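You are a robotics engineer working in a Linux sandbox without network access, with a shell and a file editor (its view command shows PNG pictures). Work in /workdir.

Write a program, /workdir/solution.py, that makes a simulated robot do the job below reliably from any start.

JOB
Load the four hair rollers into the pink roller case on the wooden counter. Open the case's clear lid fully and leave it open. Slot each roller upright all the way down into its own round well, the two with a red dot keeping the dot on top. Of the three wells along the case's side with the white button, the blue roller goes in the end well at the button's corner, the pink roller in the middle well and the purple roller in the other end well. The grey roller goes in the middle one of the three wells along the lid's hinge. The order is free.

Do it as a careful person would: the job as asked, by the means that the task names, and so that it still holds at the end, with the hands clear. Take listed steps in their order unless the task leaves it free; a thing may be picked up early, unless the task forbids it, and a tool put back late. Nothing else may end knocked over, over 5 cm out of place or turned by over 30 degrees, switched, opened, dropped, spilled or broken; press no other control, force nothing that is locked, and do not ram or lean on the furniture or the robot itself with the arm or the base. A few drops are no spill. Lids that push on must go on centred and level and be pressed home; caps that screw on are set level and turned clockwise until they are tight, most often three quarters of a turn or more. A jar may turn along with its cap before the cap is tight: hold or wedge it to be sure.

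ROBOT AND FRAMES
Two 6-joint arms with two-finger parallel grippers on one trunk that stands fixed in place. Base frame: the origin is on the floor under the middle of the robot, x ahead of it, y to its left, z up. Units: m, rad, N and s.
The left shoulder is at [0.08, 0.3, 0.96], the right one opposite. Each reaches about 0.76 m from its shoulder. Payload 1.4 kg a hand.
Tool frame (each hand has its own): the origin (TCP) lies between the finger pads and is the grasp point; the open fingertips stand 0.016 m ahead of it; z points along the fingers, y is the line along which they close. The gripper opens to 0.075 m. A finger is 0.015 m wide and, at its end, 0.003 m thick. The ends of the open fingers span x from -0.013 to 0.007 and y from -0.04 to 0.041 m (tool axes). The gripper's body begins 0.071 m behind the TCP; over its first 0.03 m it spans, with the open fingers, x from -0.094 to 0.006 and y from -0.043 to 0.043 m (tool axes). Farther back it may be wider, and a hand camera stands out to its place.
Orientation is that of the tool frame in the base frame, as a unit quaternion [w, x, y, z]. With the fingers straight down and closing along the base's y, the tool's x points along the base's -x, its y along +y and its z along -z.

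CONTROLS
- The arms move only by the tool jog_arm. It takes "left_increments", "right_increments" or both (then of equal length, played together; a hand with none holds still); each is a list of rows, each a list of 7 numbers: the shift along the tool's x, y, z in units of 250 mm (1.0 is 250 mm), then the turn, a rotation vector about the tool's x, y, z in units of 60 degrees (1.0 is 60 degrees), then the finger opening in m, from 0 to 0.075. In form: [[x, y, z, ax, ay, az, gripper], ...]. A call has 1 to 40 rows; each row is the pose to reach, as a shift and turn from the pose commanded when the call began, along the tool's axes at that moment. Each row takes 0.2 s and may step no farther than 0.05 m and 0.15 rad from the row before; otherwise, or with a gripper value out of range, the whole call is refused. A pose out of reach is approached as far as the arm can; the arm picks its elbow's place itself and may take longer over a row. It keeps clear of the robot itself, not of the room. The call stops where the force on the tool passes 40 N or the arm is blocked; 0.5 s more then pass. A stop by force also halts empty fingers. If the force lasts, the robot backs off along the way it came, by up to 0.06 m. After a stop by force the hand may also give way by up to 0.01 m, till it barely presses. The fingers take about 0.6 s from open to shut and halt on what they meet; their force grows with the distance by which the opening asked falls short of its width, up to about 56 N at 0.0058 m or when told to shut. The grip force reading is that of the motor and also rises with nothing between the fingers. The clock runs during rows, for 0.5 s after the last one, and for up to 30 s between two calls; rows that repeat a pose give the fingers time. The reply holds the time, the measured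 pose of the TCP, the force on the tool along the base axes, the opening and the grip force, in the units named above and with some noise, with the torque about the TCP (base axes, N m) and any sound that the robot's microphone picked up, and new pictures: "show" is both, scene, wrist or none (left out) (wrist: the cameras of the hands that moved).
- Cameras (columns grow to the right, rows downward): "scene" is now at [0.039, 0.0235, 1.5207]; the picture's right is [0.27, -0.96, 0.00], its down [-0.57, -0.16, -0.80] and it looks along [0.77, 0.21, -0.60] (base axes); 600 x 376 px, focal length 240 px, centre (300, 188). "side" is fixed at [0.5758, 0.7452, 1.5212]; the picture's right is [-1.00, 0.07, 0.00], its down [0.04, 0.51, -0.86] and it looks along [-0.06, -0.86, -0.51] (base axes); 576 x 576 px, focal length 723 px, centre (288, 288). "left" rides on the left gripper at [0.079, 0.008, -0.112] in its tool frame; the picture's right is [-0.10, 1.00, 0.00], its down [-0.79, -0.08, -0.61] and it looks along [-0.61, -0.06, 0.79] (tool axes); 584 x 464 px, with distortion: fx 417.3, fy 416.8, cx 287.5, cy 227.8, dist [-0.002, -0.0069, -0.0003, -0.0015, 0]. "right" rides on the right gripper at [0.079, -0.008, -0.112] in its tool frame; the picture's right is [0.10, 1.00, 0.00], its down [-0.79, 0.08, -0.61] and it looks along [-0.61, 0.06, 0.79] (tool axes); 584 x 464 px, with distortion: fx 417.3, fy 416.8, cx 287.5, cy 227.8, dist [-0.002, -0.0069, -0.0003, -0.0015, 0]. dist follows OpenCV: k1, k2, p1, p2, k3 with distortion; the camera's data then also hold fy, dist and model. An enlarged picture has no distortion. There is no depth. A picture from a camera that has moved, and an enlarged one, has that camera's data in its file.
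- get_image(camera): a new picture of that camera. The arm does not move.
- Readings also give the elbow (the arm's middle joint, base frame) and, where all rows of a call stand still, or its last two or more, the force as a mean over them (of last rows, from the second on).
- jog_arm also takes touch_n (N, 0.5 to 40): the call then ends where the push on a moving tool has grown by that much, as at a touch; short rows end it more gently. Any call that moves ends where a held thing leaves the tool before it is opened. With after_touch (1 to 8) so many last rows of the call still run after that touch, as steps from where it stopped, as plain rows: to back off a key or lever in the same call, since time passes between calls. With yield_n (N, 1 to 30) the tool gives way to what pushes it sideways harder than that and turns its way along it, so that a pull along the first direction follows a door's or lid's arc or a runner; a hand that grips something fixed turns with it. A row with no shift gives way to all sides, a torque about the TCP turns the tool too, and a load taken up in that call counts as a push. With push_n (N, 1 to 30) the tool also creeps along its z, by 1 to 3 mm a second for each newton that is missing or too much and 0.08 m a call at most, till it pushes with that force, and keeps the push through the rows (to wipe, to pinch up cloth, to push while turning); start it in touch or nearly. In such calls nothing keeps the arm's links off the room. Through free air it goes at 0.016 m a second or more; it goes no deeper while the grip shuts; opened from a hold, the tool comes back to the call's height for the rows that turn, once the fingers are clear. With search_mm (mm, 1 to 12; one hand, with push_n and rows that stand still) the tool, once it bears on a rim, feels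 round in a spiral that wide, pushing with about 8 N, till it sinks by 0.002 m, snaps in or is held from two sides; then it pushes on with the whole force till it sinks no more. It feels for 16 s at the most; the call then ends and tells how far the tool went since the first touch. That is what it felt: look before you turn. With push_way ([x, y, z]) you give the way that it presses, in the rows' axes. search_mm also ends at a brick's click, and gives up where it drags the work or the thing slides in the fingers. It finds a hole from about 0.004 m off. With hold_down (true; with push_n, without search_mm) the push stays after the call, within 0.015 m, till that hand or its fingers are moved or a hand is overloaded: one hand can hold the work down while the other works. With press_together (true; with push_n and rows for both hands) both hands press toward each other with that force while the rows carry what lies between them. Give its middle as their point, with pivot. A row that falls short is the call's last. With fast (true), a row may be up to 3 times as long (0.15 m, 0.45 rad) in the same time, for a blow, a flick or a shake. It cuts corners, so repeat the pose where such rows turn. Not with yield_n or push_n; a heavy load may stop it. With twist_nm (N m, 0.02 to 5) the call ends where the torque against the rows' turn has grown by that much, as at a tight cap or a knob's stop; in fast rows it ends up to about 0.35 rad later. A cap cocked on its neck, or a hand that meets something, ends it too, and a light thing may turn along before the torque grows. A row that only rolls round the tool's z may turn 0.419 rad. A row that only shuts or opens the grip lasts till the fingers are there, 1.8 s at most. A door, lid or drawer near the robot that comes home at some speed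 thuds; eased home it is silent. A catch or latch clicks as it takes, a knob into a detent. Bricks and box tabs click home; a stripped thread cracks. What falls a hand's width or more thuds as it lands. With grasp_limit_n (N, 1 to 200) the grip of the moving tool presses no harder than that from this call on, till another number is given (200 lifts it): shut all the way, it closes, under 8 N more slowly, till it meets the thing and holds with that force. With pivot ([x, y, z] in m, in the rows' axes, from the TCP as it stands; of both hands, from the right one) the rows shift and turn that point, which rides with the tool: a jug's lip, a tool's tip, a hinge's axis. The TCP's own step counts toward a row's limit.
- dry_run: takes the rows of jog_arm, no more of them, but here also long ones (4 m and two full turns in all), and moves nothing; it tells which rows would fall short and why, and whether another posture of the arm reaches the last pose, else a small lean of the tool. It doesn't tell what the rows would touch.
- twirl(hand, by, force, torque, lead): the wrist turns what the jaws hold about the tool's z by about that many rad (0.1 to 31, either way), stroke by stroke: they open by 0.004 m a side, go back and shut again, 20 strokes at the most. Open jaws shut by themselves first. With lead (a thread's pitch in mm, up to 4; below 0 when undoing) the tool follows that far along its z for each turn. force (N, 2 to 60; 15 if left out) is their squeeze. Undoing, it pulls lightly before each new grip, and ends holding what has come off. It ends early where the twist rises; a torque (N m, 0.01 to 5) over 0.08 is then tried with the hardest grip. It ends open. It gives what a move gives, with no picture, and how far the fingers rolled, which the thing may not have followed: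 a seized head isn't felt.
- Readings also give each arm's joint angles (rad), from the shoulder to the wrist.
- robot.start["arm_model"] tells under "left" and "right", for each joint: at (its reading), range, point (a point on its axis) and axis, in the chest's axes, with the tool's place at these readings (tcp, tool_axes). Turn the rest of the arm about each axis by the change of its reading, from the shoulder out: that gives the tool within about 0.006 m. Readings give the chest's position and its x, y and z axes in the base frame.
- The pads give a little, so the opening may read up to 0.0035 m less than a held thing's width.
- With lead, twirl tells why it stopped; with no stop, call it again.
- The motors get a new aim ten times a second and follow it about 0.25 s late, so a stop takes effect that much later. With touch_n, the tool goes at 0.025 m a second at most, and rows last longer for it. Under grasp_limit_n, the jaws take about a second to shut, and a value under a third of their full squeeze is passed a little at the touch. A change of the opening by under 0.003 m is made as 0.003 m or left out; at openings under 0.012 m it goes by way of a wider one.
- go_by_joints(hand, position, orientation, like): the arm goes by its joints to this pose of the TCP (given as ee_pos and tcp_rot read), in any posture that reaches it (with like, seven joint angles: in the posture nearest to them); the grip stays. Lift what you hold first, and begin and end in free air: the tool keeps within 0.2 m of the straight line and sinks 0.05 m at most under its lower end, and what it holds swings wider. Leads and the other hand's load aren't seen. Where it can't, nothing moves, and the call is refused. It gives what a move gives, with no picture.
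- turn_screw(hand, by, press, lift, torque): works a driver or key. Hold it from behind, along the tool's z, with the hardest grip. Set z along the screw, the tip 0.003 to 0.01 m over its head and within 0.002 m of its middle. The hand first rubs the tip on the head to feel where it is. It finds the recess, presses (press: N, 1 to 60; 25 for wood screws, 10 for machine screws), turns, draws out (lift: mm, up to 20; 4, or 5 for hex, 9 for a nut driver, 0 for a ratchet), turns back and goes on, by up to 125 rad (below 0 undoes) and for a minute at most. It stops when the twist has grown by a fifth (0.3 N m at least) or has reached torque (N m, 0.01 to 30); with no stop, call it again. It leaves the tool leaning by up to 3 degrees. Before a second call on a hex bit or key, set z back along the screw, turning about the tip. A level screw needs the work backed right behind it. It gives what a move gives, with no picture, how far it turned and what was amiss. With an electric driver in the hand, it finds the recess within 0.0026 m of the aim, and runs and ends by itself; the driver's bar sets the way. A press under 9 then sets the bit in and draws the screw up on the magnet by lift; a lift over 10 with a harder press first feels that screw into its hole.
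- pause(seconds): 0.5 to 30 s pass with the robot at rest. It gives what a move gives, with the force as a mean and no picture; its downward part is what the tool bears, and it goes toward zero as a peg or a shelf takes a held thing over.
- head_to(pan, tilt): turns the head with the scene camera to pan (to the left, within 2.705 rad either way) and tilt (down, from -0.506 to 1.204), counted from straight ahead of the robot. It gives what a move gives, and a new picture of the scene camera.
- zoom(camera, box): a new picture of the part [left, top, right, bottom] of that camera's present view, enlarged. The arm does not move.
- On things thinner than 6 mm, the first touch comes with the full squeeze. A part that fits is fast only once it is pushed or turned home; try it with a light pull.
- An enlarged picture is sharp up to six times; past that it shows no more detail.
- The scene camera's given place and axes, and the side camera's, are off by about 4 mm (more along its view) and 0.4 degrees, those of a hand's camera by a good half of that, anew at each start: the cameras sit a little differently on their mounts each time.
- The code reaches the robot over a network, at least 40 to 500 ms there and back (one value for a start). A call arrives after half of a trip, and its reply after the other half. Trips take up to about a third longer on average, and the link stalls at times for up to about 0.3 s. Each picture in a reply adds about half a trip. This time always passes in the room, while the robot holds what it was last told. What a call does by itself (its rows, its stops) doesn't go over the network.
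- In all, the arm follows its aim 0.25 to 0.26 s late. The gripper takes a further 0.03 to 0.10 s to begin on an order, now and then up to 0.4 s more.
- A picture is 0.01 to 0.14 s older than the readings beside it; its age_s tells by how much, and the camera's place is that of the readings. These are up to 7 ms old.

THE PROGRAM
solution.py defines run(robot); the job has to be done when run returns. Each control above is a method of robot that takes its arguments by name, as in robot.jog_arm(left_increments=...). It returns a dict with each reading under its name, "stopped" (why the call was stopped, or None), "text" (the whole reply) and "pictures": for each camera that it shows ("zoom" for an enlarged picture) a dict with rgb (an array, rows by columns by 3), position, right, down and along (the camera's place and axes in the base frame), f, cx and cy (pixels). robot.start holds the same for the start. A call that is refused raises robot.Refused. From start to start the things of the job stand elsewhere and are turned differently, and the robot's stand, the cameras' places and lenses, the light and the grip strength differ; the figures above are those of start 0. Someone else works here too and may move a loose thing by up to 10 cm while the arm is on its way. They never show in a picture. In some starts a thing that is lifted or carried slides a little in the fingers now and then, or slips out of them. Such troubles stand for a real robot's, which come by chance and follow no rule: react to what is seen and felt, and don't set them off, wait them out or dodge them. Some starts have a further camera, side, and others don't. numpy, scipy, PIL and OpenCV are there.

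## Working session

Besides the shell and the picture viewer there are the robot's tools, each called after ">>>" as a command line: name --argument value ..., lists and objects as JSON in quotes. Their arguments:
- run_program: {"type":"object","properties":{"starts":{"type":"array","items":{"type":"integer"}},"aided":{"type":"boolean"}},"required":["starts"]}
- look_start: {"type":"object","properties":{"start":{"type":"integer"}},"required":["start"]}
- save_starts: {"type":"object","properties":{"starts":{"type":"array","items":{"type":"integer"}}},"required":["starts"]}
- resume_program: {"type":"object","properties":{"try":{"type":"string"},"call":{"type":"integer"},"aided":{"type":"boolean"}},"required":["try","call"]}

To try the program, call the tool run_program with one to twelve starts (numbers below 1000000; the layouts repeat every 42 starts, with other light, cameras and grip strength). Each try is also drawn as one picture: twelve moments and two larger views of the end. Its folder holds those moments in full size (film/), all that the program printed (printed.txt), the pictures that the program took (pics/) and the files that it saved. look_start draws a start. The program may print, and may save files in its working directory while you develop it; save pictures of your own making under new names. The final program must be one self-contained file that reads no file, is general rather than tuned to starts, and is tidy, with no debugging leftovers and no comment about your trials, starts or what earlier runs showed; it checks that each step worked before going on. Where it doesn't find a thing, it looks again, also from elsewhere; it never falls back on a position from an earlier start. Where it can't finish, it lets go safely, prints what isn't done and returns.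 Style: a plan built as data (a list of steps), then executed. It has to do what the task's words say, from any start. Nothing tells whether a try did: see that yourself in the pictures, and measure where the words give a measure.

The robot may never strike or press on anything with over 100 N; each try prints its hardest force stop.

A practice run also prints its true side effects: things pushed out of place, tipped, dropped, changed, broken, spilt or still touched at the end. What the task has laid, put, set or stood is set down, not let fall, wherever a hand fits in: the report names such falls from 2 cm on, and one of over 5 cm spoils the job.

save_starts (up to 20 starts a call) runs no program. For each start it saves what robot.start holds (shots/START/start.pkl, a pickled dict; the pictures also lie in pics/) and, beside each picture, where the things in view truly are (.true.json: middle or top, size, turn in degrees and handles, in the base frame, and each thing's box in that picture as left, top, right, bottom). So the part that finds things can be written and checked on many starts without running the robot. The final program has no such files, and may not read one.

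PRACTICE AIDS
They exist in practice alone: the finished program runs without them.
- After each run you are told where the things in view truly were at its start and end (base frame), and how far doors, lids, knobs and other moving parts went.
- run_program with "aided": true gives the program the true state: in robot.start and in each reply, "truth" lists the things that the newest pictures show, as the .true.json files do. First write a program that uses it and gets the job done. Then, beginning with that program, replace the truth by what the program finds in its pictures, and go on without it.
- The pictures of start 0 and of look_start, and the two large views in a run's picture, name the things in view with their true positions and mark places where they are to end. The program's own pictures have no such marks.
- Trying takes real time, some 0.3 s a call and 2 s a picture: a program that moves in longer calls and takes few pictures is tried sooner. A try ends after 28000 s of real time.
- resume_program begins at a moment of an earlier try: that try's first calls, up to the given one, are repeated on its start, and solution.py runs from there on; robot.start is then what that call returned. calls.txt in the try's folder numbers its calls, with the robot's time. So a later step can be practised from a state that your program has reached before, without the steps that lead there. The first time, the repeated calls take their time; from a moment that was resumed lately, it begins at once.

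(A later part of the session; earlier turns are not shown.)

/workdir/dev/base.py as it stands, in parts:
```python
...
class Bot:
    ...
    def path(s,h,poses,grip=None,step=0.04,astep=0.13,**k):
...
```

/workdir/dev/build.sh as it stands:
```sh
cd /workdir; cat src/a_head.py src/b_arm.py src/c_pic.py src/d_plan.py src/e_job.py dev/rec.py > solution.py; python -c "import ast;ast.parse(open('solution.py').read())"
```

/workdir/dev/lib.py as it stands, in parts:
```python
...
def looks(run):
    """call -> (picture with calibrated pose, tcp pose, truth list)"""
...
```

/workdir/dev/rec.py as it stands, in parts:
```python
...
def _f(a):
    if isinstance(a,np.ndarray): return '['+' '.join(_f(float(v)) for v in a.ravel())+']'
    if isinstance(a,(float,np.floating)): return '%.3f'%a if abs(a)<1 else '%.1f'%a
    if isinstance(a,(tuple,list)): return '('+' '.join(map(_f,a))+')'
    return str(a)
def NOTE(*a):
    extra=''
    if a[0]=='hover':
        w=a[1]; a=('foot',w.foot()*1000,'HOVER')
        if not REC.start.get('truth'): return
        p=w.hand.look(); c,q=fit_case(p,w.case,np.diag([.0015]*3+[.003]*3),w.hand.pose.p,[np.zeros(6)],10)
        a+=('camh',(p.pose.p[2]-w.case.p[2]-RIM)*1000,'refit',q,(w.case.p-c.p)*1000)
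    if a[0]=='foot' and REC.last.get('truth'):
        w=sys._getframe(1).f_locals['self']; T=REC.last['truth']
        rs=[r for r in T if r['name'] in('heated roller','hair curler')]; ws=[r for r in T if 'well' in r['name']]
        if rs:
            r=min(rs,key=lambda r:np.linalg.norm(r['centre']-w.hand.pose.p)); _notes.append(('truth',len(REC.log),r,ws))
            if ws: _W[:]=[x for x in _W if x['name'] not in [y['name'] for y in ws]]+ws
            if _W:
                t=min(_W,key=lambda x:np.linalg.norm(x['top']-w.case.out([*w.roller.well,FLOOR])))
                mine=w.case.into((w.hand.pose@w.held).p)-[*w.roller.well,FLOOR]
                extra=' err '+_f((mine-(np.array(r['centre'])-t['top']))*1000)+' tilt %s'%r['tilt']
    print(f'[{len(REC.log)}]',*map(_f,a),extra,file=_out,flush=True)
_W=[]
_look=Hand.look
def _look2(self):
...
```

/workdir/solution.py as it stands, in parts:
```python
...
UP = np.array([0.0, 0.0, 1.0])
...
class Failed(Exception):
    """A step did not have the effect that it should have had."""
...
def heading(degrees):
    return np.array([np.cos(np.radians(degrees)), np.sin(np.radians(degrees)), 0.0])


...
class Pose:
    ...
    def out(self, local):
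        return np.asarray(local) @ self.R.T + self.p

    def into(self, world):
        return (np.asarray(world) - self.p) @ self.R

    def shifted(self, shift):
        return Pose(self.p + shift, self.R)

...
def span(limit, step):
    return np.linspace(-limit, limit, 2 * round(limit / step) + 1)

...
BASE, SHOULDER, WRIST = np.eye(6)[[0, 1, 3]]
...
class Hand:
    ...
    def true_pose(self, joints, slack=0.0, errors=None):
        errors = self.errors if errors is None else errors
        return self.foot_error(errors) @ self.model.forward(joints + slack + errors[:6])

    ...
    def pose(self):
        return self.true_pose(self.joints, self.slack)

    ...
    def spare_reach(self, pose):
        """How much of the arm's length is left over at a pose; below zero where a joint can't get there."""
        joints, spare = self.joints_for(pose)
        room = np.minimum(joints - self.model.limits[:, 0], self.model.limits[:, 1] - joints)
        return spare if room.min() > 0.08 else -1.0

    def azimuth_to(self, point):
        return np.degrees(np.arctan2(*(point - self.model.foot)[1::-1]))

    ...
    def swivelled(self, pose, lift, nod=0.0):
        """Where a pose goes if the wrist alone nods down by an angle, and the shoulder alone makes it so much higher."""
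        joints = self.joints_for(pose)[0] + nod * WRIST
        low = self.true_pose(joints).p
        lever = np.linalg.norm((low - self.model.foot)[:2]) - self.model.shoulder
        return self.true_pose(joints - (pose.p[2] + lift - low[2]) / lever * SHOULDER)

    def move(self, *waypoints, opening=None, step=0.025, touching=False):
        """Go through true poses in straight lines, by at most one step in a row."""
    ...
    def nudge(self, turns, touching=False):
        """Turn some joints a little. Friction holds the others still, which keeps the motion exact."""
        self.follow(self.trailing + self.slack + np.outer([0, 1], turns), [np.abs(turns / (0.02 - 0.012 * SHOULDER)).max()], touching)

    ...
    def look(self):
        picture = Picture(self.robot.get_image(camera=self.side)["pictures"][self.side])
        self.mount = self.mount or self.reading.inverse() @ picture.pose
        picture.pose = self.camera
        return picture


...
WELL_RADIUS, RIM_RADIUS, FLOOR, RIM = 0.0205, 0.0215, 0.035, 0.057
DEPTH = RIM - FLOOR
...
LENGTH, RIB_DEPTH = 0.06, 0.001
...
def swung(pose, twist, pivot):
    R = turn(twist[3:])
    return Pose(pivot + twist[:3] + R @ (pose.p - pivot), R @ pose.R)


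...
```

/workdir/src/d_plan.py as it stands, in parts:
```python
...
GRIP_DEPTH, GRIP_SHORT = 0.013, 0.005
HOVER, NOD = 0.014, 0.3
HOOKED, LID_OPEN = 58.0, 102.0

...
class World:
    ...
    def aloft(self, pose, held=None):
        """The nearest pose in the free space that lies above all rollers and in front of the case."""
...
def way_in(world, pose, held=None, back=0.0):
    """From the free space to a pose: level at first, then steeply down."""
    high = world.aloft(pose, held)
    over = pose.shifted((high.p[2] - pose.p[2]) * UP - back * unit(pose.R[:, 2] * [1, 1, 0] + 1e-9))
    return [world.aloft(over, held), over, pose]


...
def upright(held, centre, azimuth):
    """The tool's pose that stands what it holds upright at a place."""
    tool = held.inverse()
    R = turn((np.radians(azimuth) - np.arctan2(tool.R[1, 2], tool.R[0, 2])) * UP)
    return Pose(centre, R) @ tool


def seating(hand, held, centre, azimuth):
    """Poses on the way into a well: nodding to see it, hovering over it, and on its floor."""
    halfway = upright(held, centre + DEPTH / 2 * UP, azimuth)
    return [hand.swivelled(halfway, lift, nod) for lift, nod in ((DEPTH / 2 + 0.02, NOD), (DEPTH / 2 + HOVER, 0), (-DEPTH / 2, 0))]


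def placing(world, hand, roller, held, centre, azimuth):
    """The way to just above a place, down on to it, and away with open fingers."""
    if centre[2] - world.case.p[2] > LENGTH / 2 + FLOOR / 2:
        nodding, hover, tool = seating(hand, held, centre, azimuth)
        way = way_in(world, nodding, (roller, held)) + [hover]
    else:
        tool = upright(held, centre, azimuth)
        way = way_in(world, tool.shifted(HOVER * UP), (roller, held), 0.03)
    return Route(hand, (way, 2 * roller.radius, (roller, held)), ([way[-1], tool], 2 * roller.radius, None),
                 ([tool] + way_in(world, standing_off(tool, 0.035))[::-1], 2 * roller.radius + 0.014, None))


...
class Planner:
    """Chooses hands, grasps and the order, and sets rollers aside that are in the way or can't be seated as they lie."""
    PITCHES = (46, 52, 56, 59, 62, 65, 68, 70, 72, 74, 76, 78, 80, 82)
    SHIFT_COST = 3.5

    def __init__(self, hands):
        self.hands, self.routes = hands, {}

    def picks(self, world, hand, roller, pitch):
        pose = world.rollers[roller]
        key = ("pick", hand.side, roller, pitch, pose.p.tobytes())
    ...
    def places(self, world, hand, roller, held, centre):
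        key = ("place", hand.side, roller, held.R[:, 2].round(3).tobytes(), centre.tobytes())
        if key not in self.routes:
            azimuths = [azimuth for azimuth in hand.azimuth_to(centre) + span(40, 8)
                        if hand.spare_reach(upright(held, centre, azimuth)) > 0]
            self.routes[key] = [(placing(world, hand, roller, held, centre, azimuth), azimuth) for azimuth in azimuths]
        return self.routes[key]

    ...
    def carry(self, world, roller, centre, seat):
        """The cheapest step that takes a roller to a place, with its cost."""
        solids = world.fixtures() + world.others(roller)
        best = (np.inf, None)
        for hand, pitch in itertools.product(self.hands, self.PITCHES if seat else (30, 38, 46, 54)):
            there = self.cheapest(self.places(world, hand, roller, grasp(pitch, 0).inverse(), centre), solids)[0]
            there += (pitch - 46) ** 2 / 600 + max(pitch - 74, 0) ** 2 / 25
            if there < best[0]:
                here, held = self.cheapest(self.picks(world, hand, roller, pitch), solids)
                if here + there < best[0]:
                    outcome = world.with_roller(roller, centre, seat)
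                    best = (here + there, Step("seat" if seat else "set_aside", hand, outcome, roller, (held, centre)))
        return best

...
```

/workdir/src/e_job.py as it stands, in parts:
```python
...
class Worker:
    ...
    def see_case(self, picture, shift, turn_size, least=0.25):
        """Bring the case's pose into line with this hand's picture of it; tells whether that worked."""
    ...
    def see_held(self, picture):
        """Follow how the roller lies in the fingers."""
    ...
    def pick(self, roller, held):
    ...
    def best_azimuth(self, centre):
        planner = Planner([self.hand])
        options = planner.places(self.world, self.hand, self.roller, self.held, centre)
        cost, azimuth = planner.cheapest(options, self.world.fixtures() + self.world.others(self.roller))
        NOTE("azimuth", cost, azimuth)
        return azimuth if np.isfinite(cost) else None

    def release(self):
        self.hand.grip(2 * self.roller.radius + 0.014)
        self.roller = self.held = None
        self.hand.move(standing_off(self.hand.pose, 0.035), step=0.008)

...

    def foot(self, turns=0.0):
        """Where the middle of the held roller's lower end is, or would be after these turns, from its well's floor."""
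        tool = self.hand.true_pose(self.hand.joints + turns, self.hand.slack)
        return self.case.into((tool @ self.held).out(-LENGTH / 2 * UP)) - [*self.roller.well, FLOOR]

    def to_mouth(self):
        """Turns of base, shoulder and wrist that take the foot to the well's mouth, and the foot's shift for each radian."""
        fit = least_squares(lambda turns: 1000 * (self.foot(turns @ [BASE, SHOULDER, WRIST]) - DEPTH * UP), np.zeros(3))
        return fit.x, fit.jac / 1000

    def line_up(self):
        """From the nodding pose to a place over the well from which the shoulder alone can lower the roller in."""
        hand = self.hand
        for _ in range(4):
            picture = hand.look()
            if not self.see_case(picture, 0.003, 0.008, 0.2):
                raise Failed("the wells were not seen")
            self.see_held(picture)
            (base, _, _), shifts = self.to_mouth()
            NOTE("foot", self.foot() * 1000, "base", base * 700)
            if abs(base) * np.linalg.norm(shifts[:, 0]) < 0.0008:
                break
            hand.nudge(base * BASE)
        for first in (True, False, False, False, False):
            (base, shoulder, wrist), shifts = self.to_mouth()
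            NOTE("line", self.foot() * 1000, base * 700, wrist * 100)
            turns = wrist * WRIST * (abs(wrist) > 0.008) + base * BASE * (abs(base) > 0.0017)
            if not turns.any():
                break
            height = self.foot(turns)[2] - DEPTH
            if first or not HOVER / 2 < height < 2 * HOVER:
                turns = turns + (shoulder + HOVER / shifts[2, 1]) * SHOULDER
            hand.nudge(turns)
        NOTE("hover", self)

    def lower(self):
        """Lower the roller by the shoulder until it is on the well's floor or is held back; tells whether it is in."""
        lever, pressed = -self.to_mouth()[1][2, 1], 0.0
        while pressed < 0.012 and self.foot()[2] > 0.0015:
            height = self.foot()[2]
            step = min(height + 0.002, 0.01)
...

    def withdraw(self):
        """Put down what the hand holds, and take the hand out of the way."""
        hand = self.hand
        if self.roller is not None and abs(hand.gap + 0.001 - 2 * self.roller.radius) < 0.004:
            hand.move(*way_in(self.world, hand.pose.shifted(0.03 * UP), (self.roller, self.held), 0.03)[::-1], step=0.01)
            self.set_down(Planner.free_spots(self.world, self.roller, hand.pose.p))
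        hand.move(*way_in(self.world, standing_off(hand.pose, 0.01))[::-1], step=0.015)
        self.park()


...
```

```bash
cd /workdir; grep -vE "standing|seated\?|swing|see_case|see_held|survey|fix|errors" runs/013_start0/out.txt | cut -c1-150 | sed -n 8,200p
```

```text
[64] see_loose grey 0.929 [-1.7 -0.167 -1.3] 
[67] see_loose grey 0.670 [-0.881 0.517 0.676] 
[68] gap 0.034 
[70] azimuth 1.6 -16.5 
[72] foot [-142.3 42.8 47.2]  err [0.556 -0.461 0.893] tilt 10
[74] foot [-48.4 23.0 29.2] base -2.4  err [0.160 -0.338 0.322] tilt 13
[76] foot [-47.3 24.2 32.8] base -0.881  err [0.181 0.008 0.948] tilt 12
[78] foot [-46.5 25.6 32.9] base 0.917  err [-0.024 -0.504 1.1] tilt 12
[80] foot [-44.3 24.3 44.3] base 1.1  err [0.633 -0.542 0.535] tilt 11
[81] line [-45.0 24.0 42.8] 0.485 -32.2 
[82] line [-0.769 0.338 24.2] -0.029 -0.727 
[83] foot [-0.769 0.338 24.2] HOVER camh 2.0 refit 0.226 [2.9 0.837 1.3]  err [0.014 -0.835 -0.762] tilt 1
[84] lower [-0.085 -0.089 21.2] 10.0 
[85] lower [1.5 -1.2 20.3] 20.0 
[86] foot [1.2 -1.0 20.3]  err [0.059 -0.163 -1.7] tilt 1
[87] azimuth 1.3 -16.5 
[89] foot [-36.8 19.5 33.5] base -0.224  err [0.199 -0.582 0.267] tilt 7
[89] line [-36.8 19.5 33.5] -0.224 -27.6 
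[90] line [1.2 -1.1 41.9] -0.115 0.241 
[91] foot [1.2 -1.1 41.9] HOVER camh 13.8 refit 0.007 [-0.022 0.365 -3.0]  err [-0.317 -1.4 -1.2] tilt 5
[92] lower [1.3 -0.982 29.3] 0 
[93] lower [0.267 -0.898 19.7] 0.356 
[94] lower [0.742 -1.6 19.1] 10.4 
[95] lower [1.8 -2.4 19.1] 20.4 
[96] foot [-0.886 -1.5 19.1]  err [-0.627 -1.8 -1.9] tilt 3
[97] azimuth 1.2 -16.5 
[99] foot [-36.8 18.7 43.4] base -0.491  err [1.5 -0.634 -0.001] tilt 7
[99] line [-36.8 18.7 43.4] -0.491 -28.6 
[100] line [1.7 -1.8 42.9] -0.420 0.802 
[101] line [0.295 -0.484 38.0] -0.044 -0.423 
[102] foot [0.295 -0.484 38.0] HOVER camh 9.7 refit 0.021 [-3.0 -3.1 -2.1]  err [0.884 -2.4 -2.0] tilt 3
[103] lower [0.255 -0.329 30.2] 2.2 
[104] lower [-0.273 0.124 20.2] 2.2 
[105] lower [0.686 -0.369 19.1] 12.2 
[106] foot [0.139 0.006 19.1]  err [0.450 -1.3 -2.9] tilt 3
[107] azimuth 1.4 -16.5 
[109] foot [-38.5 20.3 38.0] base 0.135  err [-0.102 -0.775 0.626] tilt 7
[109] line [-38.5 20.3 38.0] 0.135 -30.5 
[110] line [1.8 -1.1 48.4] 0.212 0.506 
[111] foot [1.8 -1.1 48.4] HOVER camh 13.5 refit 0.000 [0.000 0.000 0.000]  err [0.100 0.025 -1.7] tilt 6
[112] lower [1.5 -0.725 33.7] 0 
[113] lower [1.2 -1.3 23.4] 0 
[114] lower [1.7 -1.3 20.3] 10.0 
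[115] lower [4.2 -2.7 20.2] 20.0 
[116] foot [4.1 -2.6 19.8]  err [-0.089 -0.735 -2.2] tilt 5
[117] FAILED the grey roller did not go into its well 
[118] azimuth 0.258 -25.8 
[127] PLAN ((seat left grey) (seat left purple) (seat right pink) (seat right blue)) 
[127] STEP seat left grey  
[131] see_loose grey 0.830 [-1.3 -0.114 -0.511] 
[134] see_loose grey 0.509 [-2.3 1.1 -0.649] 
[135] gap 0.034 
[137] azimuth 1.4 -16.5 
[139] foot [-144.4 44.3 46.1]  err [0.398 0.339 0.411] tilt 10
[141] foot [-39.2 20.2 37.0] base -0.588  err [0.681 -0.197 0.679] tilt 7
[141] line [-39.2 20.2 37.0] -0.588 -30.6 
[142] line [0.399 0.638 33.4] 0.902 -0.567 
[143] foot [0.399 0.638 33.4] HOVER camh 1.0 refit 0.243 [0.116 -2.9 0.276]  err [0.852 0.010 0.315] tilt 4
[144] lower [0.264 0.849 26.9] 3.5 
[145] lower [0.182 1.2 12.9] 0 
[146] lower [0.363 1.8 7.0] 4.1 
[147] lower [0.687 2.1 1.0] 7.1 
[148] foot [0.232 2.5 0.507]  err [0.838 1.1 -0.498] tilt 2
[154] STEP seat left purple  
[158] see_loose purple 0.857 [-0.014 0.410 -1.2] 
[161] see_loose purple 1.0 [-0.256 -0.553 0.325] 
[162] gap 0.035 
[163] FAILED the left arm stopped short (stopped in row 6 (left hand): the held thing left the tool; the commanded pose is now the measured one) 
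[167] PLAN ((seat right blue) (seat left pink)) 
[167] STEP seat right blue  
[171] see_loose blue 1.0 [-0.282 0.291 0.867] 
[174] see_loose blue 1.0 [-1.2 -0.627 0.701] 
[175] gap 0.032 
[177] azimuth 0.522 12.1 
[179] foot [-89.6 -28.1 48.0]  err [0.772 0.605 0.652] tilt 9
[181] foot [-56.0 -20.4 39.5] base -2.2  err [0.758 0.407 1.0] tilt 10
[183] foot [-57.4 -21.7 37.2] base -1.1  err [0.613 0.189 0.738] tilt 10
[185] foot [-56.4 -24.2 37.1] base 2.0  err [0.566 0.659 0.662] tilt 10
[187] foot [-56.9 -23.5 36.2] base 1.1  err [0.192 0.307 0.703] tilt 10
[188] line [-57.3 -22.2 36.2] -0.396 -29.6 
[189] line [-2.0 2.2 35.6] -2.8 -1.1 
[190] line [1.4 0.698 37.3] 0.004 0.186 
[191] foot [1.4 0.698 37.3] HOVER camh 49.3 refit 0.580 [0.611 0.575 -0.645]  err [0.547 -0.737 1.3] tilt 2
[192] lower [2.9 0.802 30.7] 3.4 
[193] lower [3.5 -1.8 22.6] 5.3 
[194] lower [5.9 -0.898 22.5] 15.3 
[195] foot [6.3 -0.814 22.5]  err [1.4 0.080 0.506] tilt 2
[196] azimuth 0.457 12.1 
[198] foot [-58.8 -24.7 42.2] base 1.5  err [0.354 0.320 0.834] tilt 9
[200] foot [-58.7 -23.2 43.5] base -0.143  err [-0.687 0.805 1.2] tilt 9
[200] line [-58.7 -23.2 43.5] -0.143 -31.4 
[201] line [1.4 1.0 39.1] -0.276 0.186 
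[202] foot [1.4 1.0 39.1] HOVER camh 45.2 refit 0.559 [0.974 1.2 -0.659]  err [0.247 -1.3 1.1] tilt 4
[203] lower [2.3 1.3 28.7] 0 
[204] lower [2.1 0.737 22.5] 3.8 
[205] lower [3.3 1.2 22.0] 13.8 
[206] foot [3.3 1.3 22.1]  err [1.3 -0.692 1.1] tilt 3
[207] azimuth 0.474 12.1 
[209] foot [-54.0 -18.1 46.5] base -3.3  err [1.0 0.305 0.234] tilt 8
[211] foot [-52.9 -20.8 47.4] base 0.030  err [1.0 0.513 0.101] tilt 8
[211] line [-52.9 -20.8 47.4] 0.030 -28.3 
[212] line [1.7 -0.529 37.7] 1.3 0.145 
[213] line [3.3 1.5 38.7] -0.043 1.3 
[214] line [0.284 0.737 34.7] -0.494 -0.223 
[215] foot [0.284 0.737 34.7] HOVER camh 45.7 refit 0.569 [0.316 -1.2 0.066]  err [0.429 1.2 0.675] tilt 2
[216] lower [-1.2 1.4 23.7] 0 
[217] lower [-1.5 1.2 14.9] 1.2 
[218] lower [-1.6 1.1 8.7] 5.0 
[219] lower [-2.3 0.971 1.1] 7.4 
[220] foot [-2.0 1.0 1.0]  err [0.232 2.3 -0.009] tilt 1
[226] STEP seat left pink  
[230] see_loose pink 0.955 [-1.5 -0.491 -0.639] 
[233] see_loose pink 0.991 [0.056 -0.566 0.483] 
[234] gap 0.029 
[236] azimuth 0.555 -26.3 
[238] foot [-93.9 39.7 49.3]  err [1.4 0.418 -0.057] tilt 9
[240] foot [-54.0 28.4 33.7] base -0.206  err [1.6 0.079 0.250] tilt 10
[240] line [-54.0 28.4 33.7] -0.206 -30.9 
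[241] line [1.1 0.224 35.7] 0.889 -0.047 
[242] foot [1.1 0.224 35.7] HOVER camh 38.0 refit 0.427 [0.301 0.785 1.3]  err [0.990 -1.2 -0.276] tilt 3
[243] lower [2.0 -0.123 27.7] 1.9 
[244] lower [1.4 0.380 16.6] 0.830 
[245] lower [1.3 0.539 9.3] 3.6 
[246] lower [0.890 1.0 0.043] 4.3 
[247] foot [0.716 1.2 0.063]  err [1.2 -0.069 -0.941] tilt 0
[253] PLAN () 
```

```bash
cd /workdir; for s in 1 2; do echo == $s; grep -E "STEP|FAILED|HOVER|lower" runs/013_start$s/out.txt | awk '/STEP/{print; next} /FAILED/{print; next} /HOVER/{printf "%s\n", $0; next} {last=$0}' | cut -c1-150 | sed 's/HOVER camh//; s/refit//' | head -34; done; python - <<'E'
import json
for r in json.load(open('/workdir/shots/0/pics/000_scene.true.json'))['things']:
    if 'well' in r['name'] or 'roller' in r['name'] and 'lid' not in r['name']: print(r)
E
```

```text
== 1
[6] STEP calibrate left None  
[18] STEP calibrate right None  
[30] STEP set_aside right pink  
[50] STEP hook_lid right None (12 58 90) 
[70] STEP push_lid right None  
[80] STEP seat right blue  
[99] foot [-0.606 0.227 30.1]  44.8  0.594 [0.771 -1.6 -1.6]  err [0.053 2.0 2.1] tilt 1
[110] STEP seat left purple  
[131] foot [0.751 -0.897 32.0]  35.2  0.642 [0.843 2.6 -0.728]  err [-1.2 -2.7 0.971] tilt 2
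[142] foot [-0.198 -0.891 37.9]  41.5  0.653 [-0.357 -0.405 0.234]  err [0.016 0.637 -0.070] tilt 2
[151] foot [1.9 -0.746 41.6]  41.0  0.691 [0.292 0.373 0.407]  err [-0.662 -1.3 0.519] tilt 4
[162] foot [0.958 -1.8 39.1]  42.3  0.653 [-0.280 0.829 0.108]  err [0.082 -0.357 0.040] tilt 2
[167] FAILED the purple roller did not go into its well 
[177] STEP seat left purple  
[196] foot [1.7 0.362 32.3]  36.7  0.611 [-0.057 1.9 -1.1]  err [-0.226 -1.4 1.3] tilt 2
[208] foot [0.010 0.104 37.0]  41.8  0.653 [-0.345 1.2 0.075]  err [0.307 -1.2 -0.044] tilt 2
[223] foot [1.7 -1.5 35.8]  39.0  0.625 [-0.407 0.522 -0.294]  err [0.499 -0.588 0.761] tilt 2
[236] foot [1.7 -0.660 38.7]  40.7  0.688 [0.459 0.882 0.206]  err [-1.2 -0.862 -0.294] tilt 3
[241] FAILED the purple roller did not go into its well 
[251] STEP seat left purple  
[271] foot [0.859 -1.4 35.5]  39.7  0.590 [-0.176 1.5 -0.421]  err [-0.267 -2.1 1.4] tilt 2
[282] foot [2.2 -0.145 38.3]  40.4  0.632 [-0.658 0.971 0.281]  err [-0.032 -1.3 0.286] tilt 3
[293] foot [0.443 -1.3 38.1]  37.5  0.642 [-0.378 0.245 0.345]  err [-0.000 -0.233 0.043] tilt 3
[304] foot [1.7 -0.688 38.0]  38.3  0.653 [0.242 0.357 0.273]  err [-0.205 -0.895 0.008] tilt 2
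[309] FAILED the purple roller did not go into its well 
[319] STEP seat left grey  
[334] FAILED the wells were not seen 
[344] STEP seat left grey  
[362] foot [0.496 0.097 30.1]  -1.7  0.163 [3.0 -0.933 -0.041]  err [1.7 -1.3 1.1] tilt 1
[373] STEP seat left pink  
[400] foot [-0.626 0.077 33.1]  19.1  0.326 [-0.632 -0.954 -0.486]  err [0.628 0.274 0.122] tilt 0
[411] STEP seat left purple  
[430] foot [0.921 0.259 32.5]  37.8  0.375 [2.8 0.478 -1.7]  err [-2.7 -0.563 2.5] tilt 1
[447] foot [0.965 -1.1 34.6]  38.8  0.399 [0.892 -0.111 0.101]  err [-0.943 -0.176 0.540] tilt 2
== 2
[6] STEP calibrate left None  
[18] STEP calibrate right None  
[30] STEP hook_lid right None (12 58 90) 
[50] STEP push_lid right None  
[60] STEP seat right blue  
[78] foot [-0.121 -0.774 34.0]  43.7  0.663 [0.824 -0.490 -1.2]  err [-0.305 0.756 2.0] tilt 2
[91] STEP seat left purple  
[110] foot [0.595 -0.650 33.8]  45.2  0.622 [1.3 0.887 -0.742]  err [-1.2 -1.3 0.817] tilt 2
[129] foot [1.2 -1.7 34.6]  43.7  0.618 [1.7 0.240 -0.536]  err [-0.957 -0.041 1.6] tilt 3
[143] foot [1.9 -2.9 38.0]  46.9  0.628 [0.757 0.089 -0.013]  err [-0.194 -0.559 0.946] tilt 2
[154] foot [1.8 -1.2 38.2]  45.8  0.635 [0.418 -0.640 -0.386]  err [-0.416 0.536 1.2] tilt 3
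[159] FAILED the purple roller did not go into its well 
[169] STEP seat left grey  
[186] foot [1.0 -0.261 33.1]  3.3  0.101 [3.1 0.217 -0.152]  err [-0.156 -1.0 2.1] tilt 3
[192] FAILED the wells were not seen 
[202] STEP seat left grey  
[218] foot [-0.144 -0.048 30.3]  4.4  0.153 [2.6 0.731 -0.019]  err [-0.753 -1.1 0.297] tilt 1
[229] STEP seat right pink  
[251] foot [-1.0 -2.1 37.5]  34.4  0.503 [0.323 -0.161 -1.1]  err [0.101 -0.467 1.4] tilt 2
[262] STEP seat left purple  
[281] foot [0.201 -0.333 34.3]  45.4  0.389 [2.0 0.212 -1.1]  err [-1.9 -1.1 2.3] tilt 2
[293] foot [2.1 -0.850 36.8]  46.8  0.399 [0.238 -1.3 -0.146]  err [0.060 0.728 0.800] tilt 2
[309] foot [0.704 -1.6 35.7]  43.7  0.427 [1.4 -1.1 -0.547]  err [-1.6 0.800 1.7] tilt 3
[326] foot [-0.881 -0.796 30.9]  42.7  0.399 [0.045 0.210 -0.085]  err [-0.320 -0.434 0.854] tilt 1
[330] FAILED the purple roller did not go into its well 
[340] STEP seat left purple  
[359] foot [-0.533 0.084 32.2]  53.5  0.253 [0.901 1.2 -0.242]  err [-0.144 -1.6 0.186] tilt 1
[376] foot [1.2 -1.1 32.8]  50.4  0.226 [0.517 0.990 0.091]  err [0.111 -1.6 0.750] tilt 2
[384] foot [-0.051 -0.225 36.9]  56.6  0.198 [0.714 0.934 0.579]  err [-0.039 -0.900 -0.133] tilt 2
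[393] foot [-0.042 -0.253 37.0]  56.5  0.188 [1.3 -0.338 0.215]  err [-0.069 0.265 0.015] tilt 2
[398] FAILED the purple roller did not go into its well 
[408] STEP seat left purple  
[432] foot [0.335 -0.886 32.5]  44.7  0.368 [0.711 -0.653 -2.7]  err [-0.489 0.420 3.5] tilt 1
[446] foot [-0.563 0.145 29.1]  42.9  0.344 [-0.012 0.511 -0.137]  err [0.006 -0.553 1.1] tilt 1
{'name': 'heated roller', 'centre': [0.496, 0.068, 0.88], 'size': [0.036, 0.036, 0.06], 'yaw': -174.0, 'tilt': 0, 'foot_top_z': [0.85, 0.91], 'box': [319, 256, 332, 277]}
{'name': 'back middle roller well', 'top': [0.736, -0.01, 0.885], 'size': [0.041, 0.041], 'yaw': -90.0}
{'name': 'heated roller', 'centre': [0.571, 0.173, 0.88], 'size': [0.036, 0.036, 0.06], 'yaw': -137.0, 'tilt': 0, 'foot_top_z': [0.85, 0.91], 'box': [294, 232, 305, 251]}
{'name': 'front left roller well', 'top': [0.684, 0.05, 0.885], 'size': [0.041, 0.041], 'yaw': -90.0}
{'name': 'front middle roller well', 'top': [0.684, -0.01, 0.885], 'size': [0.041, 0.041], 'yaw': -90.0}
{'name': 'front right roller well', 'top': [0.684, -0.07, 0.885], 'size': [0.041, 0.041], 'yaw': -90.0}
```

```bash
cd /workdir; awk -F'[][]' '$2>=131 && $2<=167 || $2>=330 && $2<=335 || $2>=362 && $2<=367' runs/013_start1/out.txt | grep -vE "standing|seated\?|survey|azim" | cut -c1-130; python - <<'E'
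exec(open('dev/lib.py').read())
L=looks('runs/013_start1')
print([(c,os.path.basename(L[c][3])) for c in L if 125<c<170 or 328<c<336])
E
```

```text
[131] foot [0.751 -0.897 32.0] HOVER camh 35.2 refit 0.642 [0.843 2.6 -0.728]  err [-1.2 -2.7 0.971] tilt 2
[132] lower [1.8 -1.2 23.5] 1.5 
[133] lower [2.8 -1.9 22.5] 11.5 
[134] lower [5.3 -3.0 22.2] 21.5 
[135] see_held 0.938 [13.7 -0.290 11.4] 62.1 
[135] foot [4.4 -2.6 21.9]  err [-1.6 -1.3 -0.155] tilt 3
[138] see_case 0.625 [0.397 -1.5 1.8] [-0.050 -0.097 -0.285] 
[138] see_held 0.920 [13.1 -0.328 12.0] 61.6 
[138] foot [-48.4 20.1 49.6] base 1.5  err [0.516 -0.358 0.283] tilt 8
[140] see_case 0.646 [0.819 -1.9 1.5] [-0.022 -0.109 -0.245] 
[140] see_held 0.929 [13.1 -0.314 12.0] 61.7 
[140] foot [-49.8 19.0 51.0] base -0.361  err [0.122 -0.334 0.708] tilt 8
[140] line [-49.8 19.0 51.0] -0.361 -27.7 
[141] line [-0.198 -0.891 37.9] -0.671 -0.567 
[142] foot [-0.198 -0.891 37.9] HOVER camh 41.5 refit 0.653 [-0.357 -0.405 0.234]  err [0.016 0.637 -0.070] tilt 2
[143] lower [1.4 -1.4 29.5] 1.6 
[144] lower [1.1 -1.2 21.7] 3.8 
[145] lower [3.0 -1.9 21.7] 13.8 
[146] see_held 0.925 [13.7 -0.310 11.5] 62.8 
[146] foot [1.8 -1.3 21.4]  err [-0.338 0.847 -0.647] tilt 2
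[149] see_case 0.528 [1.7 -0.441 1.6] [-0.209 -0.204 -0.303] 
[149] see_held 0.938 [13.1 -0.356 12.0] 61.8 
[149] foot [-55.0 21.6 36.3] base 0.369  err [-0.414 -0.324 0.845] tilt 9
[149] line [-55.0 21.6 36.3] 0.369 -30.6 
[150] line [1.9 -0.746 41.6] 0.369 0.348 
[151] foot [1.9 -0.746 41.6] HOVER camh 41.0 refit 0.691 [0.292 0.373 0.407]  err [-0.662 -1.3 0.519] tilt 4
[152] lower [2.6 -0.746 32.4] 0.806 
[153] lower [2.6 -0.529 26.4] 4.8 
[154] lower [2.7 -0.477 22.3] 14.8 
[155] see_held 0.927 [13.7 -0.302 11.4] 62.2 
[155] foot [1.8 -0.021 22.0]  err [-0.997 0.044 -0.020] tilt 2
[158] see_case 0.601 [0.963 -1.5 1.6] [-0.079 -0.103 -0.237] 
[158] see_held 0.946 [13.2 -0.315 11.9] 61.9 
[158] foot [-52.1 21.5 46.0] base 1.3  err [0.262 -0.187 0.643] tilt 9
[160] see_case 0.615 [0.732 -1.5 1.6] [-0.012 -0.089 -0.208] 
[160] see_held 0.946 [13.1 -0.321 11.9] 61.7 
[160] foot [-52.1 20.3 48.0] base -0.028  err [0.197 -0.355 0.614] tilt 9
[160] line [-52.1 20.3 48.0] -0.028 -28.8 
[161] line [0.958 -1.8 39.1] -1.1 0.189 
[162] foot [0.958 -1.8 39.1] HOVER camh 42.3 refit 0.653 [-0.280 0.829 0.108]  err [0.082 -0.357 0.040] tilt 2
[163] lower [2.7 -2.7 34.8] 10.0 
[164] lower [3.0 -2.8 24.9] 10.1 
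[165] lower [4.5 -3.6 21.6] 20.1 
[166] see_held 0.887 [13.7 -0.276 11.4] 62.7 
[166] foot [3.4 -3.2 21.3]  err [-0.828 -0.952 -0.744] tilt 2
[167] FAILED the purple roller did not go into its well 
[330] see_held 0.705 [14.2 -0.228 9.0] 77.3 
[332] see_case 0.681 [0.194 -0.814 0.428] [-0.169 -0.026 -0.098] 
[332] see_held 0.625 [14.8 -0.150 7.7] 79.6 
[332] foot [-148.0 55.0 44.2]  err [-0.575 0.316 0.596] tilt 10
[334] see_case 0.087 [-7.5 0.803 4.5] [-0.497 1.2 -0.214] 
[334] FAILED the wells were not seen 
[362] foot [0.496 0.097 30.1] HOVER camh -1.7 refit 0.163 [3.0 -0.933 -0.041]  err [1.7 -1.3 1.1] tilt 1
[363] lower [1.0 0.250 24.0] 3.9 
[364] lower [0.465 0.751 14.3] 4.1 
[365] lower [0.027 0.764 5.5] 5.3 
[366] lower [0.468 0.694 0.524] 7.9 
[367] see_held 0.581 [13.7 -0.540 11.6] 80.4 
[367] foot [0.698 0.182 0.990]  err [2.2 -0.646 0.940] tilt 1
[(126, '153_left.png'), (128, '155_left.png'), (131, '159_left.png'), (135, '163_left.png'), (138, '166_left.png'), (140, '169_left.png'), (142, '171_left.png'), (146, '175_left.png'), (149, '179_left.png'), (151, '181_left.png'), (155, '185_left.png'), (158, '188_left.png'), (160, '191_left.png'), (162, '193_left.png'), (166, '197_left.png'), (330, '372_left.png'), (332, '374_left.png'), (334, '377_left.png')]
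```

```bash
cd /workdir; python - <<'E'
s=open('src/d_plan.py').read()
old=s[s.index("def seating("):s.index("def placing(")]
new='''def tipped(hand, held, foot, azimuth, tip):
    """The tool's pose that holds a roller's lower end at a place, tipped so that the edge nearest the arm is lowest."""
    outward = heading(hand.azimuth_to(foot))
    return swung(upright(held, foot + LENGTH / 2 * UP, azimuth), np.r_[0, 0, 0, tip * np.cross(outward, UP)], foot)


def mouth(hand, centre):
    """Where a tipped roller's lower end first meets the well: a little beyond it, to be drawn back into it."""
    return centre + (DEPTH - LENGTH / 2) * UP + BEYOND * heading(hand.azimuth_to(centre))


def seating(hand, held, centre, azimuth):
    """Poses on the way into a well: nodding if the camera can't see it otherwise, hovering, and on its floor."""
    entry = tipped(hand, held, mouth(hand, centre), azimuth, TIP)
    nod = 1.5 * max(np.arccos(-entry.R[2, 2]) - VIEW_PITCH, 0)
    return (hand.swivelled(entry, HOVER + 0.004, nod), hand.swivelled(entry, HOVER),
            tipped(hand, held, centre - LENGTH / 2 * UP, azimuth, 0.7 * TIP))


'''
s=s.replace(old,new).replace("HOVER, NOD = 0.014, 0.3\n","HOVER, BEYOND, TIP, VIEW_PITCH = 0.014, 0.003, np.radians(10), np.radians(60)\n")
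s=s.replace("PITCHES = (46, 52, 56, 59, 62, 65, 68, 70, 72, 74, 76, 78, 80, 82)","PITCHES = (42, 46, 49, 52, 55, 58, 61, 63, 65, 67, 69, 71, 73, 76)")
s=s.replace("(pitch - 46) ** 2 / 600 + max(pitch - 74, 0) ** 2 / 25","(pitch - 46) ** 2 / 600 + max(pitch - 67, 0) ** 2 / 25")
s=s.replace("""            azimuths = [azimuth for azimuth in hand.azimuth_to(centre) + span(40, 8)
                        if hand.spare_reach(upright(held, centre, azimuth)) > 0]""","""            azimuths = [azimuth for azimuth in hand.azimuth_to(centre) + span(40, 8)
                        if hand.spare_reach(tipped(hand, held, centre - LENGTH / 2 * UP, azimuth, 0.7 * TIP)) > 0]""")
open('src/d_plan.py','w').write(s)

s=open('src/e_job.py').read()
old=s[s.index("    def foot(self, turns"):s.index("    def withdraw")]
new='''    def foot(self, turns=0.0):
        """Where the middle of the held roller's lower end is, or would be after these turns of the joints."""
        return (self.hand.true_pose(self.hand.joints + turns, self.hand.slack) @ self.held).out(-LENGTH / 2 * UP)

    def well(self):
        return self.case.out([*self.roller.well, FLOOR + LENGTH / 2])

    def height(self, turns=0.0):
        """How far the held roller is above the floor of its well."""
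        return self.foot(turns)[2] + LENGTH / 2 - self.well()[2]

    def sink(self, distance):
        """The turn of the shoulder that lowers the held roller by so much."""
        return 0.01 * SHOULDER * distance / (self.height() - self.height(0.01 * SHOULDER))

    def line_up(self):
        """Get to a place from which the shoulder alone lowers the roller on to the well's mouth."""
        hand = self.hand
        for _ in range(5):
            picture = hand.look()
            if np.arccos(-hand.pose.R[2, 2]) < VIEW_PITCH + 0.14 and not self.see_case(picture, 0.003, 0.008, 0.15):
                raise Failed("the wells were not seen")
            self.see_held(picture)
            goal = mouth(hand, self.well())
            base, shoulder, wrist = least_squares(lambda x: 1000 * (self.foot(x @ [BASE, SHOULDER, WRIST]) - goal), np.zeros(3)).x
            NOTE("foot", "base", base * 700, "wrist", wrist * 100)
            turns = base * BASE * (abs(base) > 0.002) + wrist * WRIST * (abs(wrist) > 0.014)
            if not turns.any():
                return
            if not HOVER / 2 < self.height(turns) - DEPTH < 2 * HOVER:
                turns += shoulder * SHOULDER + self.sink(-HOVER)
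            hand.nudge(turns)

    def enter(self):
        """Dip the roller's low edge into the well and draw it back, so that the rim guides the rest in."""
        hand = self.hand
        for _ in range(3):
            if self.height() > DEPTH + 0.003:
                hand.nudge(self.sink(self.height() - DEPTH), touching=True)
                NOTE("foot", "dip")
        for _ in range(4):
            if self.height() > DEPTH - 0.008:
                hand.nudge(0.035 * WRIST, touching=True)
                NOTE("foot", "draw")
        self.see_held(hand.look())
        NOTE("foot", "entered")
        return self.height() < DEPTH - 0.006

    def seat(self, step):
        hand, roller = self.hand, step.roller
        self.pick(roller, step.details[0])
        for attempt in range(4):
            azimuth = self.best_azimuth(self.world.well(roller))
            if azimuth is None:
                raise Failed(f"the {roller.name} roller can't reach its well as it lies in the fingers")

            def poses():
                return seating(hand, self.held, self.well(), azimuth)

            if attempt == 0:
                hand.move(self.world.aloft(poses()[0], (roller, self.held)))
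                picture = hand.look()
                self.see_case(picture, 0.004, 0.012)
                self.see_held(picture)
                NOTE("foot")
                hand.move(*way_in(self.world, poses()[0], (roller, self.held))[1:], step=0.012)
                NOTE("TRIALS", self, poses)
            else:
                hand.move(hand.pose.shifted(0.008 * UP), poses()[1], poses()[0], step=0.006)
            self.line_up()
            if self.enter():
                hand.move(poses()[2], step=0.004, touching=True)
                for _ in range(2):
                    NOTE("foot", "floor")
                    if self.height() > 0.003:
                        hand.nudge(self.sink(self.height() + 0.002), touching=True)
                NOTE("foot", "floor")
                return self.release()
        raise Failed(f"the {roller.name} roller did not go into its well")

'''
s=s.replace(old,new)
open('src/e_job.py','w').write(s)

s=open('dev/rec.py').read()
a=s.index("def NOTE"); b=s.index("_W=[]")
s=s[:a]+'''def NOTE(*a):
    extra=''
    if a[0]=='TRIALS':
        if 'trials' in globals(): trials(*a[1:])
        return
    if a[0]=='foot':
        w=sys._getframe(1).f_locals['self']; rad=heading(w.hand.azimuth_to(w.well())); B=np.array([rad,np.cross(UP,rad),UP])
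        a=('foot',B@(w.foot()-w.well()+LENGTH/2*UP)*1000)+a[1:]
        if REC.last.get('truth') and REC.log[-1][0]=='get_image':
            T=REC.last['truth']
            rs=[r for r in T if r['name'] in('heated roller','hair curler')]; ws=[r for r in T if 'well' in r['name']]
            if rs:
                r=min(rs,key=lambda r:np.linalg.norm(r['centre']-w.hand.pose.p)); _notes.append(('truth',len(REC.log),r,ws))
                if ws: _W[:]=[x for x in _W if x['name'] not in [y['name'] for y in ws]]+ws
                if _W:
                    t=min(_W,key=lambda x:np.linalg.norm(x['top']-w.case.out([*w.roller.well,FLOOR])))
                    mine=w.case.into((w.hand.pose@w.held).p)-[*w.roller.well,FLOOR]
                    extra=' err '+_f(B@(mine-(np.array(r['centre'])-t['top']))*1000)+' tilt %s'%r['tilt']
    print(f'[{len(REC.log)}]',*map(_f,a),extra,file=_out,flush=True)
'''+s[b:]
s=s.replace("return '%.3f'%a if abs(a)<1 else '%.1f'%a","return '%.3f'%a if abs(a)<1 else '%.1f'%a").replace("if isinstance(a,np.ndarray): return '['+' '.join(_f(float(v)) for v in a.ravel())+']'","if isinstance(a,np.ndarray): return '['+' '.join(('%.1f' if np.abs(a).max()>1.3 else '%.3f')%v for v in a.ravel())+']'")
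open('dev/rec.py','w').write(s)
E
cat > dev/exp2.py <<'E'
def trials(self,poses):
    if not self.roller.dotted: return
    hand=self.hand
    for er,et in [(0,0),(0,3),(0,-3),(0,5),(0,-5),(3,0),(-3,0),(-5,0),(3,3),(-3,-3),(0,7)]:
        self.line_up()
        if er or et: hand.nudge(et/700*BASE-er/100*WRIST+er/100*.36*SHOULDER)
        NOTE('foot','TRIAL',er,et)
        ok=self.enter()
        NOTE('RESULT',self.roller.name,er,et,ok)
        hand.move(hand.pose.shifted(0.008*UP),poses()[1],poses()[0],step=0.006)
E
sh dev/build.sh; cat dev/exp2.py >> solution.py; python dev/t15.py 0 10
```

```text
0 -0.01 6.2 hook_:l(58,-90) push_:r seat:l:gr65 seat:l:pu49 seat:r:pi52 seat:r:bl49 8s
1 -0.01 11.1 set_a:r:pi54 hook_:r(58,90) push_:r seat:r:gr65 seat:l:pu55 seat:r:pi52 seat:r:bl49 12s
2 -0.01 5.8 hook_:r(58,90) push_:r seat:r:gr63 seat:l:pu49 seat:r:pi52 seat:r:bl49 8s
3 -0.01 10.6 hook_:r(58,90) push_:r seat:r:gr67 seat:l:pu55 seat:r:pi55 seat:r:bl52 18s
4 -0.01 11.2 set_a:l:pi46 hook_:l(58,-90) push_:l seat:l:gr67 seat:l:pu52 seat:r:pi58 seat:r:bl55 13s
5 -0.01 8.8 hook_:r(58,90) push_:r seat:r:gr67 seat:l:pu55 seat:r:pi55 seat:r:bl49 7s
6 -0.01 6.6 hook_:r(58,90) push_:r seat:r:gr67 seat:l:pu52 seat:r:pi55 seat:r:bl52 7s
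7 -0.01 6.1 hook_:l(58,-90) push_:r seat:l:gr65 seat:r:bl52 seat:l:pi52 seat:l:pu49 8s
8 -0.01 7.0 hook_:r(58,90) push_:r seat:r:gr65 seat:l:pu55 seat:r:pi52 seat:r:bl49 7s
9 -0.06 6.9 hook_:r(58,90) push_:r seat:r:gr61 seat:r:pu55 seat:r:pi52 seat:r:bl49 7s
```

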